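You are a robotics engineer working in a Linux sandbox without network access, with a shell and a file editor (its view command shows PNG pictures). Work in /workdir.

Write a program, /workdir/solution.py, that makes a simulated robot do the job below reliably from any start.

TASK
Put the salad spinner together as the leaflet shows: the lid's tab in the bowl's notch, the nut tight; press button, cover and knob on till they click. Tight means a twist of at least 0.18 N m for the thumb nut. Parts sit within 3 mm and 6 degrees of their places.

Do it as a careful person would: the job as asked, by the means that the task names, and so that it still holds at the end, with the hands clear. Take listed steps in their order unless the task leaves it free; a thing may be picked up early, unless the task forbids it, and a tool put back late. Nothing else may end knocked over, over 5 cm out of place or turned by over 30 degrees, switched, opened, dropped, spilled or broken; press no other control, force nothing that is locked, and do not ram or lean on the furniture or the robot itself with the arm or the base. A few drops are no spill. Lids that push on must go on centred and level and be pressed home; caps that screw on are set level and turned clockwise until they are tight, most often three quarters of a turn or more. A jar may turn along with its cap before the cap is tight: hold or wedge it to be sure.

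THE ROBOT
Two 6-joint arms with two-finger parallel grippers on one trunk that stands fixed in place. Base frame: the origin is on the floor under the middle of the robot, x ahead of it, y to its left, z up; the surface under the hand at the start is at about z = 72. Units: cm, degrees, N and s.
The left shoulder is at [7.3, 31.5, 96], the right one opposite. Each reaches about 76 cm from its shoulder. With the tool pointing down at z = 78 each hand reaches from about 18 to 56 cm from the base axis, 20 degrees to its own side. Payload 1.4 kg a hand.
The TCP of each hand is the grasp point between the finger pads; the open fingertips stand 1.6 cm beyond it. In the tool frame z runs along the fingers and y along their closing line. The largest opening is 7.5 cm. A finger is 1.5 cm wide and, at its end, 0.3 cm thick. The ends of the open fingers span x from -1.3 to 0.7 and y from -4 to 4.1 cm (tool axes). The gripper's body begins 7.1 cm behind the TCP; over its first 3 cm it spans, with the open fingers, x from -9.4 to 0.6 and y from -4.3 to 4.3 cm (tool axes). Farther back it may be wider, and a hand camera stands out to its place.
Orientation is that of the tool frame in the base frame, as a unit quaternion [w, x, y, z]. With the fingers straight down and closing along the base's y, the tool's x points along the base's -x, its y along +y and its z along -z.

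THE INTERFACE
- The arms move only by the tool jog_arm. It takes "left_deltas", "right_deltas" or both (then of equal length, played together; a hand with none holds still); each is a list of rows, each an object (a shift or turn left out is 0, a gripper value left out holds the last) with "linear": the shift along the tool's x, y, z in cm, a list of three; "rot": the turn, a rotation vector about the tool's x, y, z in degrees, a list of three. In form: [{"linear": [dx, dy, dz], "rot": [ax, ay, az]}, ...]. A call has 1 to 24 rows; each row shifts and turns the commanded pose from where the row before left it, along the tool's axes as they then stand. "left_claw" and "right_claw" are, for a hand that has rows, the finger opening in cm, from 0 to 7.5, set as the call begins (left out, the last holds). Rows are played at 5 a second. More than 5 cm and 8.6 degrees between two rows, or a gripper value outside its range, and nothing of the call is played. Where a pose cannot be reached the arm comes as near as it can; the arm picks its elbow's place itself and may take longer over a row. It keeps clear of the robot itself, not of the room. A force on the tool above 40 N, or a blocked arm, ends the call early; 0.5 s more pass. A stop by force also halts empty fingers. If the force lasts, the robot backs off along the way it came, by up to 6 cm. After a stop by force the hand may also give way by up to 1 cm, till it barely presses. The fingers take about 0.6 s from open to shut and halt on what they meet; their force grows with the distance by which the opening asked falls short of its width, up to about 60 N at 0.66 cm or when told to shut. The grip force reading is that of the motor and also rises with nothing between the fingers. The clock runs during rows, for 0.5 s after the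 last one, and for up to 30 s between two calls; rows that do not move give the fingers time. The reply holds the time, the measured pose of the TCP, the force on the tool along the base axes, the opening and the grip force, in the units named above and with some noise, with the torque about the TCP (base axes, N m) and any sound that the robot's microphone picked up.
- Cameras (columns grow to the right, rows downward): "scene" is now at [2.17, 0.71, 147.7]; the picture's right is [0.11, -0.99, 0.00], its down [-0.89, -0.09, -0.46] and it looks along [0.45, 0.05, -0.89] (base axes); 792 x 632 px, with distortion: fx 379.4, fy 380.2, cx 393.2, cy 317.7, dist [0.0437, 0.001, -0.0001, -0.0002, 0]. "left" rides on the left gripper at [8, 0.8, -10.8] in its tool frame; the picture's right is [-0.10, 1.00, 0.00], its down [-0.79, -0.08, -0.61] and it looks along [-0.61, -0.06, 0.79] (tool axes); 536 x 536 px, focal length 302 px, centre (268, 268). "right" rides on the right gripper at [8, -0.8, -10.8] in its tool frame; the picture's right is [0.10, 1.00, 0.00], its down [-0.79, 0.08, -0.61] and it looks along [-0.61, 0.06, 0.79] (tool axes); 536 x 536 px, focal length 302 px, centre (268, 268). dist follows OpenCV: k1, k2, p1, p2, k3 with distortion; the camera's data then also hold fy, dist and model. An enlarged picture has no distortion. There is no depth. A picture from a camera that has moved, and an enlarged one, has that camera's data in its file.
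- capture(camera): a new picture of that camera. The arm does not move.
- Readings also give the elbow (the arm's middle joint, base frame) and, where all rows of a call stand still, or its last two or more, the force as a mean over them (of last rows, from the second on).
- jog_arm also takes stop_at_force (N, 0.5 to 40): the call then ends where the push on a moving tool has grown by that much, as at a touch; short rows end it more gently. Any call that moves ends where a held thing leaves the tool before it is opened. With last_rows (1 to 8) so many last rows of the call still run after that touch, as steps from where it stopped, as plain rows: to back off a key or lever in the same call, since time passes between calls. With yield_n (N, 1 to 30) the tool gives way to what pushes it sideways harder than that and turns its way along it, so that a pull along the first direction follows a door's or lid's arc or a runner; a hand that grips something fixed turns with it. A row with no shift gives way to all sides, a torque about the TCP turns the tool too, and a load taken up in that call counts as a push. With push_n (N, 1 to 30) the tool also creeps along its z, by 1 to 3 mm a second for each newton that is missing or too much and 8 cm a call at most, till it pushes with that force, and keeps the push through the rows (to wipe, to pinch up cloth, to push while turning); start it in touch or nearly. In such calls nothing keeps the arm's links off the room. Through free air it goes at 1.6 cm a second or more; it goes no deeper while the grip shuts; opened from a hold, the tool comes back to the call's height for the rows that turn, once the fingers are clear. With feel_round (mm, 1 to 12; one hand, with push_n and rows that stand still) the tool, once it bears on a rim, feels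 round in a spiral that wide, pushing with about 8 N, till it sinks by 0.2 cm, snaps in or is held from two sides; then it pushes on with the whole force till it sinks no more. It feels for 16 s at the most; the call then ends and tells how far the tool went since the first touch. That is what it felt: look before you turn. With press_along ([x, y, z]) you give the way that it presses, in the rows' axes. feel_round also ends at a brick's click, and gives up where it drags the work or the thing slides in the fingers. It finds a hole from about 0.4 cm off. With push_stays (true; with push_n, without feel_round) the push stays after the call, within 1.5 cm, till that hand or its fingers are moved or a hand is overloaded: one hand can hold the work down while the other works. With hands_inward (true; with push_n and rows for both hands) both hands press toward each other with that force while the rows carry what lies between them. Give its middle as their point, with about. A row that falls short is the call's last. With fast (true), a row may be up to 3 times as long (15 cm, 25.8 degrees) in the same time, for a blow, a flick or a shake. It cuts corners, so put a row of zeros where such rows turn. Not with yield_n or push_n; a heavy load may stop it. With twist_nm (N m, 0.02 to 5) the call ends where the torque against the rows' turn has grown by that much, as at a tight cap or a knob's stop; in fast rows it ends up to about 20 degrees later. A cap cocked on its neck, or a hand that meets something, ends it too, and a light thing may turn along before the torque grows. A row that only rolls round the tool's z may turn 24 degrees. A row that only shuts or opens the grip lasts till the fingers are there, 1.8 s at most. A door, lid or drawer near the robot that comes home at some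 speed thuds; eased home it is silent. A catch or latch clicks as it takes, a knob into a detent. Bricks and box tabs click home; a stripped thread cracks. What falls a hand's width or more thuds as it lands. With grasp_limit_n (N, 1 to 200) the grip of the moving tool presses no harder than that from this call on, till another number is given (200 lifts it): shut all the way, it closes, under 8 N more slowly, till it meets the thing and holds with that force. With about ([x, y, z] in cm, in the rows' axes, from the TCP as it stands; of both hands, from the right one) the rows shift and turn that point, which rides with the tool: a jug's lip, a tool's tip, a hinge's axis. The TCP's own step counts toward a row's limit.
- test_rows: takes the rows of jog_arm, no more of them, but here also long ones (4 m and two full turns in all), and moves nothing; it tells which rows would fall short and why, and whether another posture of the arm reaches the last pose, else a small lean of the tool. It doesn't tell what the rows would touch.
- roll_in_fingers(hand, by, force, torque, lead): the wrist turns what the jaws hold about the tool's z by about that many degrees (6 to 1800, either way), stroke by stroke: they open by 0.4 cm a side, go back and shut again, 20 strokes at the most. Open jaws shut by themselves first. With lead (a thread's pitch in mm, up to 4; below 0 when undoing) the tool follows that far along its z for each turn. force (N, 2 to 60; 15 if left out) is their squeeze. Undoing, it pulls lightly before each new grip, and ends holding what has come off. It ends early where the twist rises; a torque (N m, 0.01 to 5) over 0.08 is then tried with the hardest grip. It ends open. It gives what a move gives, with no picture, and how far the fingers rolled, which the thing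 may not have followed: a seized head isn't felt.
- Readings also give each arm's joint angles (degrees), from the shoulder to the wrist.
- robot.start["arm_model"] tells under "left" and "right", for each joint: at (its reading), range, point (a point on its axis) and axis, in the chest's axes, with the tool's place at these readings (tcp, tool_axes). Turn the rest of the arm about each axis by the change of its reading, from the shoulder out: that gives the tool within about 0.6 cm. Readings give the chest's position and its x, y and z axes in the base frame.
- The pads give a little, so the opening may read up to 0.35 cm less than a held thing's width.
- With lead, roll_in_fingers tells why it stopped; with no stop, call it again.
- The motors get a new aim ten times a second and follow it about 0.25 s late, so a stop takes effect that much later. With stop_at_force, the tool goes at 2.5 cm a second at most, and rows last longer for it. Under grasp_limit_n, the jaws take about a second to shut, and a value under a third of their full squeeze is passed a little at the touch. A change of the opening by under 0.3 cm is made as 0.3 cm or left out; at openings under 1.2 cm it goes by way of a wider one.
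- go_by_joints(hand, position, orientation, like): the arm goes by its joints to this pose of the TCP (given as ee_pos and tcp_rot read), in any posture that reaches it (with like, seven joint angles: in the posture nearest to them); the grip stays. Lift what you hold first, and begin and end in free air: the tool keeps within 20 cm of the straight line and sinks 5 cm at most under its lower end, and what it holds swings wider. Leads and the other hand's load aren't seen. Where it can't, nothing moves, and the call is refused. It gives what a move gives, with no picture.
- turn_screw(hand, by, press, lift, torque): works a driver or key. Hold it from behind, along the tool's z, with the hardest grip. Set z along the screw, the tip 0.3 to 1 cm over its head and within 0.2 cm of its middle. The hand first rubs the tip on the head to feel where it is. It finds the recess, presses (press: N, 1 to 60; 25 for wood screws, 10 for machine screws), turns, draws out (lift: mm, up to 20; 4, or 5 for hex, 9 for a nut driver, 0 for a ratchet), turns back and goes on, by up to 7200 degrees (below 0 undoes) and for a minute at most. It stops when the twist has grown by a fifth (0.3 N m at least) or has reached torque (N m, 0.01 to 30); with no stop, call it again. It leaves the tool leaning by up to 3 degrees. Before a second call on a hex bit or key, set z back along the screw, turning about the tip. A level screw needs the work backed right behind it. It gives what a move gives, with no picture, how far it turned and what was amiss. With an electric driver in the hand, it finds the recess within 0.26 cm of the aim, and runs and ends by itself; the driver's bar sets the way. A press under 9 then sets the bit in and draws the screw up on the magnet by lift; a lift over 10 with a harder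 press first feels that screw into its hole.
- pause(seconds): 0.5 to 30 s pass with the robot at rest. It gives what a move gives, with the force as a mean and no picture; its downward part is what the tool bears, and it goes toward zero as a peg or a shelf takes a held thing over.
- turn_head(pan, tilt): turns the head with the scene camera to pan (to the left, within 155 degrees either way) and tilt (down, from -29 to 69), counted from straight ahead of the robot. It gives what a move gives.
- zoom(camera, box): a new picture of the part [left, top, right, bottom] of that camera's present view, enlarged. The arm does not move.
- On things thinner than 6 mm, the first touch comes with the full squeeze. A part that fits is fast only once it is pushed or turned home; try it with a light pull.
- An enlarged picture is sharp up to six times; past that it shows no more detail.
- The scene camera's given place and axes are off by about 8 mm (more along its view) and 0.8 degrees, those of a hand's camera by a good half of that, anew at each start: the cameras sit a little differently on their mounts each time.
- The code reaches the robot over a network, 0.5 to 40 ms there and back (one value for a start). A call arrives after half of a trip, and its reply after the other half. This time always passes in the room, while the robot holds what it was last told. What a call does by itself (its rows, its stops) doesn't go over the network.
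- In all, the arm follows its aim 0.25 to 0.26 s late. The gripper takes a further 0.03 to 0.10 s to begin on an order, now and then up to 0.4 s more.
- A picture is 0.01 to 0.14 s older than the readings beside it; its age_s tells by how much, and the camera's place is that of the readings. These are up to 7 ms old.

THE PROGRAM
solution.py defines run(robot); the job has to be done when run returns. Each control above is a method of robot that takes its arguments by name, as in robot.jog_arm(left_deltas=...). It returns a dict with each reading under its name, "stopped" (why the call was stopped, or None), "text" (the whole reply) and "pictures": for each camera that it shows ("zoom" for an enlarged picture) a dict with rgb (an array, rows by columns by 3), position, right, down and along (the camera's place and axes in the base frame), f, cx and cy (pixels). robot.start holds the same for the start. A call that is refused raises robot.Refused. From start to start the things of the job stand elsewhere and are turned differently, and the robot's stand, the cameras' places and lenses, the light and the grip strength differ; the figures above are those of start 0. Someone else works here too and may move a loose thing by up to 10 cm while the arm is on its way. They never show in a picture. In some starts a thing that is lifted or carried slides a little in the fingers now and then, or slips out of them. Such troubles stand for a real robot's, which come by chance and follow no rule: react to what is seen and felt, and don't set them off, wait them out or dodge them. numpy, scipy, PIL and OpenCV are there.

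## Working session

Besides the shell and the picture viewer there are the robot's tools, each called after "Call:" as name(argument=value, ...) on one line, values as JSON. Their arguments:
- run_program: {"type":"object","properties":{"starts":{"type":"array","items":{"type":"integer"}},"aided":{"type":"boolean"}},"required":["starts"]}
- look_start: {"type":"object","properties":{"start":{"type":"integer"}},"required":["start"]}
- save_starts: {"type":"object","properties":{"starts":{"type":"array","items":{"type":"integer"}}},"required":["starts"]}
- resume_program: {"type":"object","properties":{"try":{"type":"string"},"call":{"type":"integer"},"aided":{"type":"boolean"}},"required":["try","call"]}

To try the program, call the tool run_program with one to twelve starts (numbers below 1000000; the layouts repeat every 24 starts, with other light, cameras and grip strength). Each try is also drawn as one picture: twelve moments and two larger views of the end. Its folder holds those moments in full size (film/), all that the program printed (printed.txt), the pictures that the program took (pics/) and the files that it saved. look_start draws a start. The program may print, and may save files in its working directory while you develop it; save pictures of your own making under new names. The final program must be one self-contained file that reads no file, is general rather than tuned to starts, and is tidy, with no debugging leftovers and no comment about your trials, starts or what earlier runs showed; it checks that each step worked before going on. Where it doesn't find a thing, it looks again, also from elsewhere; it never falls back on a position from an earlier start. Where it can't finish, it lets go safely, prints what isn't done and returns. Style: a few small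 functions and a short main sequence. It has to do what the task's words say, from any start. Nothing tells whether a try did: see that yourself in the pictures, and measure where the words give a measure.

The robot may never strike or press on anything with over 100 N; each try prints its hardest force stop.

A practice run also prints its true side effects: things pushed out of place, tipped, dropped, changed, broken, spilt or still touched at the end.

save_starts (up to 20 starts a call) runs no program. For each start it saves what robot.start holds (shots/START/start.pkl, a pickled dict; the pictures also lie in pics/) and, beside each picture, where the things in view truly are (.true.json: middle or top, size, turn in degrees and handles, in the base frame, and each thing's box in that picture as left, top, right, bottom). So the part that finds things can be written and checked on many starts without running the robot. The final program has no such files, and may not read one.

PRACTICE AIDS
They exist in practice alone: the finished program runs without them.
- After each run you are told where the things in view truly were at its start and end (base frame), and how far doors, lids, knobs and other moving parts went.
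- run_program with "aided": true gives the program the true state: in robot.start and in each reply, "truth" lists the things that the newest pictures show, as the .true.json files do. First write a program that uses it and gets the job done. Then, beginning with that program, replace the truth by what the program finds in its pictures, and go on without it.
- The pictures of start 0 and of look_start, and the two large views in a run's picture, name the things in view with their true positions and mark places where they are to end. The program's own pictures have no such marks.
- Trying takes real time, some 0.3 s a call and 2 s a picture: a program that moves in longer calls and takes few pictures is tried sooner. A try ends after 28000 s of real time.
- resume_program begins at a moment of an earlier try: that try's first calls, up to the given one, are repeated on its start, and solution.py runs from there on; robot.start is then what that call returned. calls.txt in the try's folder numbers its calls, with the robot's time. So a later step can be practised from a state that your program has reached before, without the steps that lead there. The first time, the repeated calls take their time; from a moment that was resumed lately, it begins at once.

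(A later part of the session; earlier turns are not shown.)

View /workdir/v/a.png

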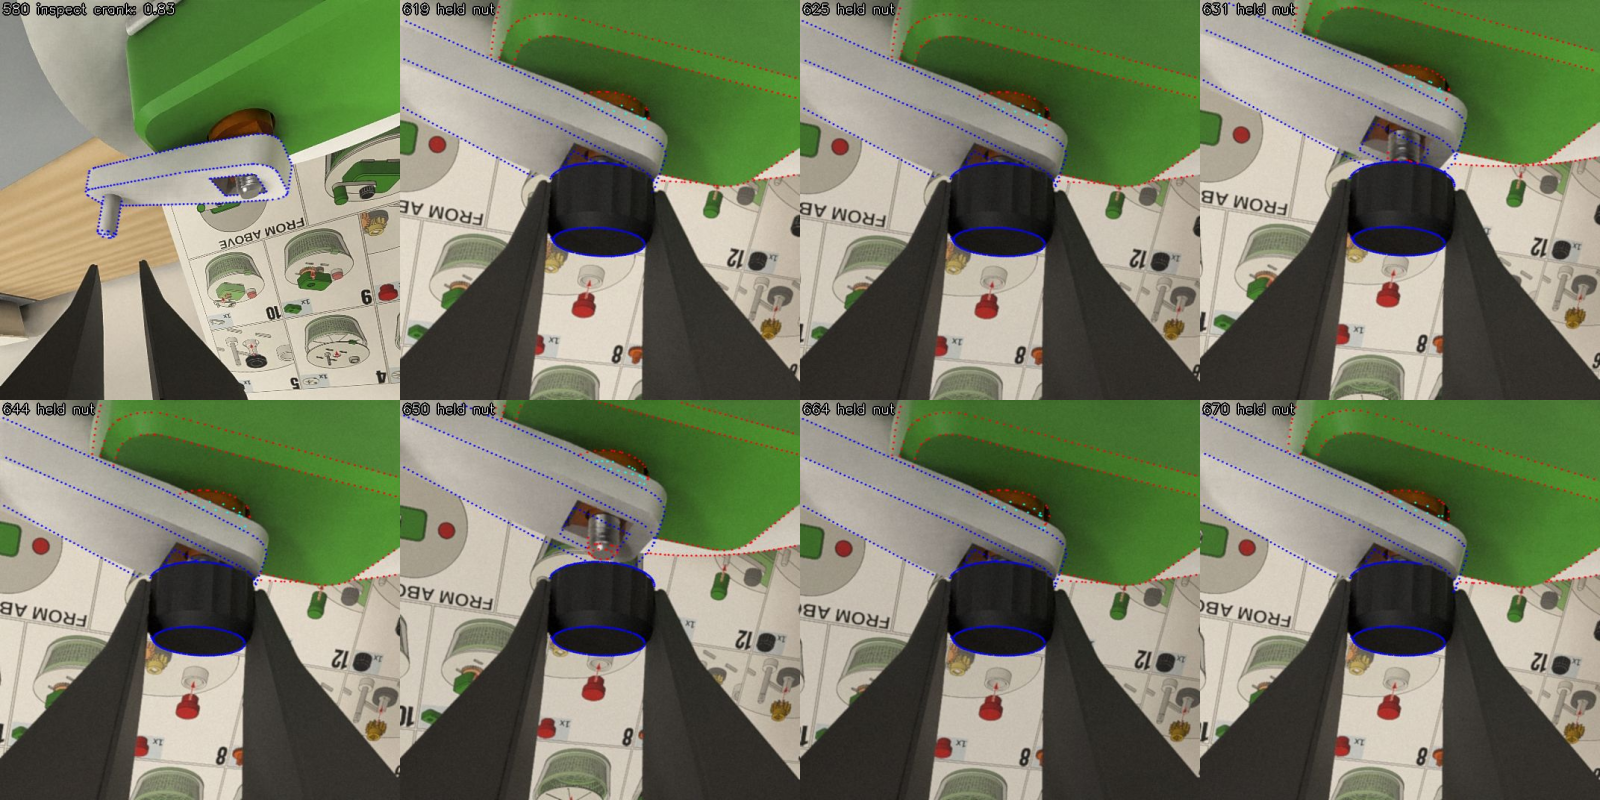

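```bash
cd /workdir && wc -l src/*.py && ls
```

```text
  263 src/arm.py
  123 src/debug.py
   13 src/exp1.py
   32 src/exp2.py
   12 src/exp3.py
   25 src/exp4.py
   16 src/exp5.py
    6 src/exp_a.py
   22 src/exp_base.py
   30 src/exp_ins.py
   11 src/exp_put.py
  460 src/job.py
  100 src/kin.py
   65 src/models.py
   26 src/params.py
   83 src/parts.py
  158 src/plan.py
  114 src/survey.py
  240 src/vis.py
 1799 total
an1.py
an10.py
an2.py
an20.py
an21.py
an22.py
an23.py
an3.py
an4.py
an5.py
an6.py
an7.py
an8.py
an9.py
build.py
calib.py
calib2.py
calib3.py
calib_f.py
dev.py
lg.sh
mont.py
pics
plot.py
runs
shots
show.py
solution.py
src
src_ctx3
start0
v
```

```bash
cd /workdir && cat src/job.py
```

```text
# ---------------------------------------------------------------- the job

STAND = Shape(prism(oblong(46, 96), 80, 90, at=(-7.5, 0)))
FOUND = 0.68
# Till the nut holds it down, the crank tips by its own weight.
TIPPED = rise(0.67) @ turn(y=17)
TABLE_CORNERS = (28, 64, TABLE), (28, -64, TABLE), (80, 0, TABLE)
COVERED = Shape(*SHAPES['lid'].lofts, *[piece + [AXLE[0] - 1.41, 0, 0] for piece in SHAPES['cover'].lofts])


class Failure(Exception):
    pass


def twin(part, T, like):
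    """Of the poses that look the same as T, the one nearest to another."""
    spin = -yaw_of(inv(like) @ T)
    return T @ turn(z=part.period * round(spin / part.period) if part.period else spin)


def astray(T, seat):
    """How far a pose is from a seat: across and up in cm, and its tilt."""
    offset = inv(seat) @ T
    return np.array([np.linalg.norm(offset[:2, 3]), abs(offset[2, 3]), tilt(offset)])


def grounded(view, part, T, floor):
    """A small part's distance is told better by the table under it than by its size."""
    ray = unit(apply(T, part.shape.middle) - view.eye)
    return T if part.big else pose(ray * (floor - apply(T, part.shape.points)[:, 2].min()) / ray[2]) @ T


class Job:
    def __init__(self, robot):
        self.robot, self.head = robot, None
        self.arms = [Arm(robot, side) for side in SIDE]
        self.parts = make_parts()
        self.bowl, self.lid = self.parts['bowl'], self.parts['lid']
        self.bowl.placed = True
        dbg_begin(self)

    def others(self, part):
        return [other for other in self.parts.values() if other is not part and other.pose is not None]

    def blockers(self, part, arm=None, but=None):
        """What may hide some of the part."""
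        near = [(other.shape, other.pose) for other in self.others(part) if other not in (self.bowl, but) and
                np.linalg.norm(other.pose[:2, 3] - part.pose[:2, 3]) < other.shape.radius + part.shape.radius + 6]
        return near + ([arm.blocker()] if arm else [])

    def top(self):
        """The uppermost big part of the spinner so far."""
        return [part for part in self.parts.values() if part.big and part.placed][-1]

    # ------------------------------------------------------------ getting to know the scene

    def floor(self, view, spot):
        """The height of what the view shows at a spot: the lid, or else the table."""
        if self.lid.placed:
            height = self.lid.pose[2, 3]
            if np.linalg.norm(view.at_height(view.project(spot)[0], height + 1)[:2] - self.lid.pose[:2, 3]) < 10:
                return height
        return TABLE + 0.4

    def viewpoints(self):
        """The scene camera, twice, and then the hand cameras over the table."""
        yield from (self.head, self.head)
        for arm in self.arms:
            for x, y, heading, lean in ((42, 22, -20, 0), (30, 36, 10, -20), (30, 10, -30, -20), (42, 40, 30, 0)):
                self.travel(arm, hand_pose((x, y * SIDE[arm.side], 98), heading * SIDE[arm.side], lean))
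                yield arm
            self.park(arm)

    def find(self, part, floors=None, doubt=(0.5, 15)):
        """Look for the part on the whole table."""
        for eye in self.viewpoints():
            wide = eye.look(TABLE_CORNERS, 0)
            for spot in blobs(wide, part, self.others(part))[:8]:
                view, floor = eye.look([spot], part.shape.radius + 4), self.floor(wide, spot)
                score, T = locate(view, part, spot, floors or (floor,), doubt)
                dbg('  find', part.name, spot, score, dbg_pose(T))
                dbg_view('find %s: %.2f' % (part.name, score), view, [(part.shape, T)])
                if score > FOUND:
                    part.pose = grounded(view, part, T, floor)
                    return eye is self.head or self.park(eye)
        raise Failure('the %s is nowhere to be seen' % part.name)

    def refind(self, part):
        """Look for the part where it was last seen, and else everywhere."""
        view = self.head.look([apply(part.pose, part.shape.middle)], part.shape.radius + 4)
        score, T = match(view, part, [part.pose], 2.0, (0.5, 8), self.blockers(part))
        dbg('  refind', part.name, score, dbg_pose(T))
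        dbg_view('refind %s: %.2f' % (part.name, score), view, [(part.shape, T)])
        floor = apply(part.pose, part.shape.points)[:, 2].min()
        if score > 0.7:
            part.pose = grounded(view, part, T, floor if floor > 77 else TABLE + 0.4)
        else:
            self.find(part)

    def survey(self):
        for arm in self.arms:
            self.park(arm)
        self.head = Head(self.robot)
        big = [self.parts[name] for name in ('basket', 'drive plate', 'lid')]
        for part in big:
            self.find(part, (71.5, 73, 74.5), (2, 10))
        eye, up = self.head.pose[:3, 3], unit(np.median([part.pose[:3, 2] for part in big], axis=0))
        level = pose(eye, rot(np.degrees(np.cross(up, UP)))) @ pose(-eye)
        level = rise(BOARD - np.median([(level @ part.pose)[2, 3] for part in big] - np.array([0, 1.02, 1.12]))) @ level
        for thing in big + [self.head]:
            thing.pose = level @ thing.pose
        self.find(self.bowl, (TABLE,), (0.15, 0.3))
        for part in sorted(self.parts.values(), key=lambda part: -part.shape.radius):
            if not part.big:
                self.find(part)

    def calibrate(self, arm):
        """Find the hand camera's place from the fingers that it shows, and the arm's offsets from the bowl."""
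        way = self.bowl.pose[:2, 3] - [6, 30 * SIDE[arm.side]]
        heading, best, tips = np.degrees(np.arctan2(way[1], way[0])), 0, fingertips(7.5)
        for back, height, lean, swing in ((10, 22, 10, 0), (4, 20, 25, 15), (2, 18, 35, -15)):
            self.travel(arm, hand_pose(self.bowl.pose[:3, 3] + np.r_[-back * unit(way), height], heading + swing, lean))
            view = arm.look(apply(arm.pose, tips.points), 1.5)
            score, T = search(view, tips, [arm.pose], 1.5, doubt=(0.5, 0.3))[0]
            dbg('  lens', score, twist(np.eye(4), inv(arm.pose) @ T))
            dbg_view('lens: %.2f' % score, view, [(tips, T)])
            if score > best:
                best, arm.lens = score, inv(T) @ arm.pose @ arm.lens
            view = arm.look(apply(self.bowl.pose, self.bowl.shape.points), 5)
            score, T = search(view, self.bowl.shape, [self.bowl.pose], 5, blockers=[arm.blocker()], doubt=(3, 8))[0]
            score, T = polish(view, self.bowl.shape, T, [arm.blocker()], (2, 5))
            dbg('  bowl', score, dbg_pose(T))
            dbg_view('bowl: %.2f' % score, view, [(self.bowl.shape, T)], [arm.blocker()])
            if score > 0.5:
                arm.learn(T, self.bowl.pose)
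        self.park(arm)

    def track(self):
        """Follow the spinner if it has been shifted."""
        top = self.top()
        for slack in (1.0, 12.0):
            view = self.head.look(apply(top.pose, top.shape.points), slack + 0.5)
            score, T = match(view, top, [top.pose], slack, (1, 1, 0.03, 0.3, 0.3, 4), self.blockers(top) if slack < 2 else (), top.name != 'lid')
            dbg('  track', top.name, score, twist(top.pose, twin(top, T, top.pose)))
            dbg_view('track %s: %.2f' % (top.name, score), view, [(top.shape, T)], self.blockers(top))
            if score > 0.5:
                shift = pose([*(T - top.pose)[:2, 3], 0])
                for part in self.parts.values():
                    part.pose = shift @ part.pose if part.placed else part.pose
                top.pose = top.pose @ turn(z=wrap(yaw_of(inv(top.pose) @ T), top.period) if top.name == 'drive plate' else 0)
                return

    # ------------------------------------------------------------ moving about

    def travel(self, arm, target):
        """Up, in front of the leaflet, across and down."""
        points = hand_points(7.5)[:, :3]
        if arm.load:
            points = np.r_[points, apply(arm.held, arm.load.shape.points)]
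        tops = [apply(part.pose, part.shape.points)[:, 2].max() for part in self.others(arm.load)]
        ends = [rise(max(0, max(tops, default=90) + 3 - apply(T, points)[:, 2].min())) @ T for T in (arm.pose, target)]
        drawn = [pose([min(0, 67 - apply(T, points)[:, 0].max()), 0, 0]) @ T for T in ends]
        near = np.linalg.norm((target - arm.pose)[:2, 3]) < 3
        arm.go(*([] if near else [ends[0], *drawn, ends[1]]), target)

    def park(self, arm):
        arm.unpin()
        self.travel(arm, arm.place(np.array([50 * SIDE[arm.side], 0, 0, -10, 0, 0])))

    def seats(self, part):
        """The poses in which the part may go on: gears in mesh, the crank pointing outward."""
        def spin(name):
            return yaw_of(inv(self.bowl.pose) @ self.parts[name].pose)

        spins = np.arange(0.0, 360, 30 if part.name == 'drive plate' else part.period or 15)
        if part.name == 'large gear':
            spins -= wrap(spin('small gear'), 30) / 2
        if part.name == 'crank':
            spins -= 90 * round(spin('large gear') / 90)
        return [self.parts[part.mate].pose @ pose(part.seat) @ turn(z=a) for a in spins]

    def seat(self, part, like):
        return min(self.seats(part), key=lambda T: abs(yaw_of(inv(like) @ T)))

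    def spots(self, part):
        return free_spots(self.head.look(TABLE_CORNERS, 0), part, self.others(part))

    def plan(self, part):
        obstacles = [(other.shape, other.pose, 0.5 if other.name in ('bowl', 'basket') else None) for other in self.others(part)]
        planner = Planner(self.arms, part, self.seats(part), obstacles + [(STAND, np.eye(4), None)])
        move = planner.direct(part.pose)
        if not part.big and (not move or move.cost > 3):
            move = planner.detour(part.pose, self.spots(part), move.cost if move else 20) or move
        if not move:
            raise Failure('the %s is out of reach' % part.name)
        dbg('  plan', part.name, move.arm.side, 'home' if move.home else 'to ' + dbg_pose(move.goal), 'cost', move.cost, 'q', move.arm.joints(part.pose @ move.grip), move.arm.joints(move.goal @ move.grip), 'grip', move.grip[:3, 3])
        return move

    # ------------------------------------------------------------ taking

    def sight(self, arm, part, slack):
        """Refine the pose of a part on the table with the hand camera."""
        view = arm.look(apply(part.pose, part.shape.points), slack + 0.5)
        blockers = self.blockers(part, arm)
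        score, T = match(view, part, [part.pose], slack, (slack / 2, 8), blockers)
        dbg('  sight', part.name, score, dbg_pose(T), twist(part.pose, twin(part, T, part.pose)))
        dbg_view('sight %s: %.2f' % (part.name, score), view, [(part.shape, T)], blockers)
        if score < 0.5:
            raise Mishap('it is not where it was')
        part.pose = twin(part, T, part.pose)

    def take(self, part, move):
        arm = move.arm
        arm.grip(7.5)
        self.travel(arm, rise(6) @ part.pose @ move.grip)
        self.sight(arm, part, 2.5)
        arm.grip(move.width + 1.8)
        arm.go(rise(2.5) @ part.pose @ move.grip)
        self.sight(arm, part, 0.8)
        arm.settle(rise(2.0) @ part.pose @ move.grip, [0.2, 0.15, 0.5, 2, 2, 2], tries=3)
        arm.slide(rise(0.3) @ part.pose @ move.grip)
        self.sight(arm, part, 0.4)
        arm.settle(part.pose @ move.grip, [0.15, 0.12, 0.1, 2.5, 2.5, 2.5], tries=4)
        dbg('  at grip', arm.error(part.pose @ move.grip))
        arm.relax()
        arm.grip(0)
        dbg('  gripped', arm.opening, 'want', move.width, arm.error(part.pose @ move.grip))
        if not move.gripping():
            raise Mishap('the fingers missed it')
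        arm.held, arm.load, arm.clicked, move.start = inv(arm.pose) @ part.pose, part, False, part.pose
        arm.go(rise(4) @ arm.pose)
        if not part.big:
            self.gauge(arm, arm.look(apply(arm.pose @ arm.held, part.shape.points), 1.1), True)

    def gauge(self, arm, view, wide):
        """Measure how the part sits in the fingers."""
        part = arm.load
        guess = part.pose = arm.pose @ arm.held
        blockers = self.blockers(part, arm)
        score, T = fit(view, part.shape, guess, blockers, (6, 3, 1.5), (0.05, 2))
        if wide or score < 0.85 * arm.clarity:
            score, T = max((score, T), match(view, part, [guess], 0.8, (0.4, 8), blockers, False), key=first)
            arm.clarity = score
        dbg('  held', score, twist(guess, twin(part, T, guess)), 'opening', arm.opening)
        dbg_view('load %s: %.2f' % (part.name, score), view, [(part.shape, T)], blockers, only=wide or score < 0.45)
        if score < 0.45:
            raise Mishap('it has slipped')
        part.pose = twin(part, T, guess)
        arm.held = inv(arm.pose) @ part.pose

    # ------------------------------------------------------------ placing

    def watch_big(self, arm, wide):
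        """Measure a big part in the hand with the scene camera."""
        part, guess = arm.load, arm.pose @ arm.held
        view, blockers = self.head.look(apply(guess, part.shape.points), 1.5), [arm.blocker(0.5)]
        score, T = fit(view, part.shape, guess, blockers, (20, 12, 6, 3, 1.8), (0.5, 2))
        if wide or score < 0.85 * arm.clarity:
            score, T = max((score, T), match(view, part, [guess], 2.5, (1.0, 6), blockers, False), key=first)
            arm.clarity = score
        T = twin(part, T, guess)
        dbg('  watch', part.name, score, dbg_pose(T), twist(guess, T))
        dbg_view('watch %s: %.2f' % (part.name, score), view, [(part.shape, T)], blockers)
        if score < 0.4:
            raise Mishap('it has slipped')
        arm.pin(pose(guess[:3, 3]), pose(T[:3, 3]))
        arm.held = inv(arm.pose) @ T

    def register(self, arm, part, wide):
        """Measure the hand against the lid, in a picture of the part. Gives that picture."""
        cover = self.parts['cover']
        shape = COVERED if cover.placed else self.lid.shape
        view = arm.look(apply(part.pose, part.shape.points), 20 if wide else 3.5)
        blockers = self.blockers(self.lid, arm, cover if cover.placed else None)
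        score, T = fit(view, shape, self.lid.pose, blockers, (12, 6, 3, 1.5), (0.5, 2) if wide else (0.2, 0.25))
        if wide or score < 0.5:
            score, T = max((score, T), *search(view, shape, [self.lid.pose], 2.5, None, blockers, doubt=(1, 3)), key=first)
            score, T = polish(view, shape, T, blockers, (0.5, 2))
        dbg('  lid', score, twist(self.lid.pose, T))
        if score < 0.4:
            dbg_view('lost lid: %.2f' % score, view, [(shape, T)], blockers)
            raise Mishap('the lid is out of sight')
        arm.pin(T, self.lid.pose)
        return view.moved(self.lid.pose @ inv(T))

    def watch_small(self, arm, wide):
        """Measure the hand against the lid, and the part in the hand, in one picture."""
        part, mate = arm.load, self.parts[arm.load.mate]
        part.pose = arm.pose @ arm.held
        view = self.register(arm, part, wide)
        if not wide:
            self.gauge(arm, view, False)
        if mate.name == 'crank':
            score, T = fit(view, mate.shape, mate.pose, self.blockers(mate, arm), (12, 6, 3, 1.5), (0.2, 3))
            dbg('  mate', score, twist(mate.pose, T))
            mate.pose = T if score > 0.45 else mate.pose
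        dbg_view('held %s' % part.name, view, [(part.shape, arm.pose @ arm.held)] + self.blockers(part), [arm.blocker()])

    def watch(self, move, wide=False):
        """Where the held part is from its seat, in the arm's axes."""
        arm = move.arm
        (self.watch_big if arm.load.big else self.watch_small)(arm, wide)
        arm.load.pose = arm.pose @ arm.held
        move.goal = self.seat(arm.load, move.goal)
        return -arm.error(move.goal @ inv(arm.held), arm.held[:3, 3])

    def over(self, move, height, outward=0.0, aside=0.0, spin=0.0):
        """The tool pose that holds the part over its seat, with the elbow as it will be at the seat."""
        arm = move.arm
        q = np.clip(arm.joints(move.goal @ turn(z=spin) @ inv(arm.held)), STEADY, HIGH)
        T = arm.place(arm.lifted(q, arm.held[:3, 3], height))
        return pose(move.goal[:3, 3] + rot([0, 0, q[0]]) @ [outward, aside, height] - apply(T, arm.held[:3, 3])) @ T

    def align(self, move, height, tolerance, aside, spin):
        """Hold the part a little over the height, so that the shoulder's arc brings it down just inward of its place."""
        arm, point = move.arm, move.arm.held[:3, 3]
        limits = np.array([max(tolerance, 0.08), tolerance, max(tolerance, 0.2), *[1.2 if arm.load.shape.radius > 4 else 2.5] * 2, 1.2 if arm.load.period else 8])
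        arm.slide(self.over(move, height + 0.55, spin=spin), point, free=False)
        slope = np.divide(*arm.jacobian(point)[[0, 2], 1])
        for _ in range(9):
            self.watch(move)
            target = self.over(move, height + 0.35, 0.35 * slope - 0.04, aside, spin)
            miss = arm.error(target, point)
            miss[0] -= slope * miss[2]
            dbg('  align', -miss)
            if np.all(np.abs(miss) < 1.3 * limits) or not arm.nudge(target, limits, point):
                break
        return 0.35 - miss[2]

    def sink(self, move, height):
        """Lower the part to this height over its seat, if it goes easily."""
        arm, point = move.arm, move.arm.held[:3, 3]
        for _ in range(4):
            excess = -arm.error(self.over(move, height), point)[2]
            if excess > 0.1:
                arm.step(arm.lifted(arm.q, point, -min(excess + 0.1, 1)) - arm.q, free=False)
        return self.watch(move)

    def enter(self, move, height, tolerance):
        """Sink the part well past the height where it meets its mate."""
        arm, past = move.arm, max(height - 0.75, move.arm.load.drop)
        for aside, spin in zip((0, 0, 1, -1, 0, 0, 2, -2, 0, 0, 1, -1), (0, 0, 1, -1, 2, -2, 0, 0, 3, -3, 4, -4)):
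            gap = self.align(move, height, tolerance, 0.04 * aside, spin * arm.load.play)
            arm.peck(gap, gap + min(0.4, height - past), arm.held[:3, 3])
            after = self.sink(move, past)
            dbg('  PECK', arm.load.name, height, 'to', after)
            if after[2] < past + 0.2 and np.linalg.norm(after[:2]) < tolerance + 0.35:
                return True
        return False

    def put(self, part, move):
        arm = move.arm
        self.travel(arm, self.over(move, part.gates[0][0] + 1.5))
        self.watch(move, wide=True)
        arm.settle(self.over(move, part.gates[0][0] + 1.2), (0.3, 0.3, 0.4, 0.6, 0.6, 0.6), arm.held[:3, 3], 3)
        for height, tolerance in part.gates:
            if not self.enter(move, height, tolerance):
                raise Mishap('it would not go on')
        after = self.sink(move, part.drop - 0.3)
        dbg('  down', after)
        dbg_checkpoint(self, 'down ' + part.name, move)
        if part.name in ('button', 'cover', 'knob'):
            self.press(move)
        if part.name == 'nut':
            self.tighten(move)
        self.let_go(arm, 0.4 if part.name == 'basket' else 1.0)
        part.pose = move.goal
        self.inspect(part, move)

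    def press(self, move):
        arm, rest = move.arm, move.arm.q
        for force in (3, 6, 9, 12, 15, 18, 22, 26, 30, 34):
            if arm.clicked:
                break
            arm.push(rest, force, arm.held[:3, 3])
            dbg('  press', force, DBG['moves'][-1]['ft_force'], DBG['moves'][-1]['moment'], 'dq', arm.q - rest)
        arm.push(rest, 2, arm.held[:3, 3])
        if not arm.clicked:
            raise Mishap('it did not click')

    def lay(self, part, arm, goal):
        """Set the held part down on the table."""
        self.travel(arm, rise(2.5) @ goal @ inv(arm.held))
        arm.touch_down(rise(-2.5) @ goal @ inv(arm.held))
        part.pose = arm.pose @ arm.held
        dbg('  laid', dbg_pose(part.pose), 'lowest', apply(part.pose, part.shape.points)[:, 2].min())
        self.let_go(arm, 1.2)

    def let_go(self, arm, spread):
        arm.relax()
        arm.grip(arm.opening + spread)
        arm.held = arm.load = None
        arm.slide(rise(2.5) @ arm.pose, free=False)

    def inspect(self, part, move):
        """Check that the part sits on its seat."""
        if part.big:
            self.park(move.arm)
            view, blockers = self.head.look(apply(part.pose, part.shape.points), 1.5), self.blockers(part)
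        else:
            view, blockers = self.register(move.arm, part, False), self.blockers(part, move.arm)
        places = [move.goal] + [move.goal @ TIPPED] * (part.name == 'crank')
        score, T = match(view, part, places, 1.0, (0.5, 5), blockers, part.big)
        part.pose = min(places, key=lambda place: astray(T, place)[2])
        dbg('  INSPECT', part.name, score, dbg_pose(T), astray(T, part.pose), 'yaw', wrap(yaw_of(inv(move.goal) @ T), part.period or 1))
        dbg_view('inspect %s: %.2f' % (part.name, score), view, [(part.shape, T)], blockers)
        dbg_truth(part.name)
        if score < 0.4 or np.any(astray(T, part.pose) > ((0.6, 0.4, 2) if part.big else (0.25, 0.25, 8))):
            part.pose = T
            raise Mishap('it does not sit right')
        part.placed = True
        if part.name in ('small gear', 'large gear'):
            part.pose = part.pose @ turn(z=wrap(yaw_of(inv(part.pose) @ T), part.period))

    def recover(self, part, move):
        """Put back what is still held, and clear the hand."""
        arm = move.arm
        if arm.load and move.gripping():
            low = move.start[2, 3] < 78
            self.lay(part, arm, move.start if low else resting(part, turn(), *self.spots(part)[0][:2], BOARD))
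        else:
            self.let_go(arm, max(move.width + 1.2 - arm.opening, 0))

    def mount(self, part):
        for _ in range(8):
            self.track()
            self.refind(part)
            move = self.plan(part)
            try:
                self.take(part, move)
                dbg_checkpoint(self, 'held ' + part.name, move)
                if move.home:
                    self.put(part, move)
                else:
                    self.lay(part, move.arm, move.goal)
            except Mishap as mishap:
                print('%s: %s; trying again' % (part.name, mishap))
                dbg('  MISHAP', part.name, str(mishap))
                self.recover(part, move)
            self.park(move.arm)
            if part.placed:
                return
        raise Failure('the %s would not go on' % part.name)

    def assemble(self):
        for part in self.parts.values():
            if not part.placed:
                self.mount(part)
                dbg_checkpoint(self, part.name)


def run(robot):
    job = Job(robot)
    job.survey()
    for arm in job.arms:
        job.calibrate(arm)
    dbg_checkpoint(job, 'survey')
    job.assemble()
```

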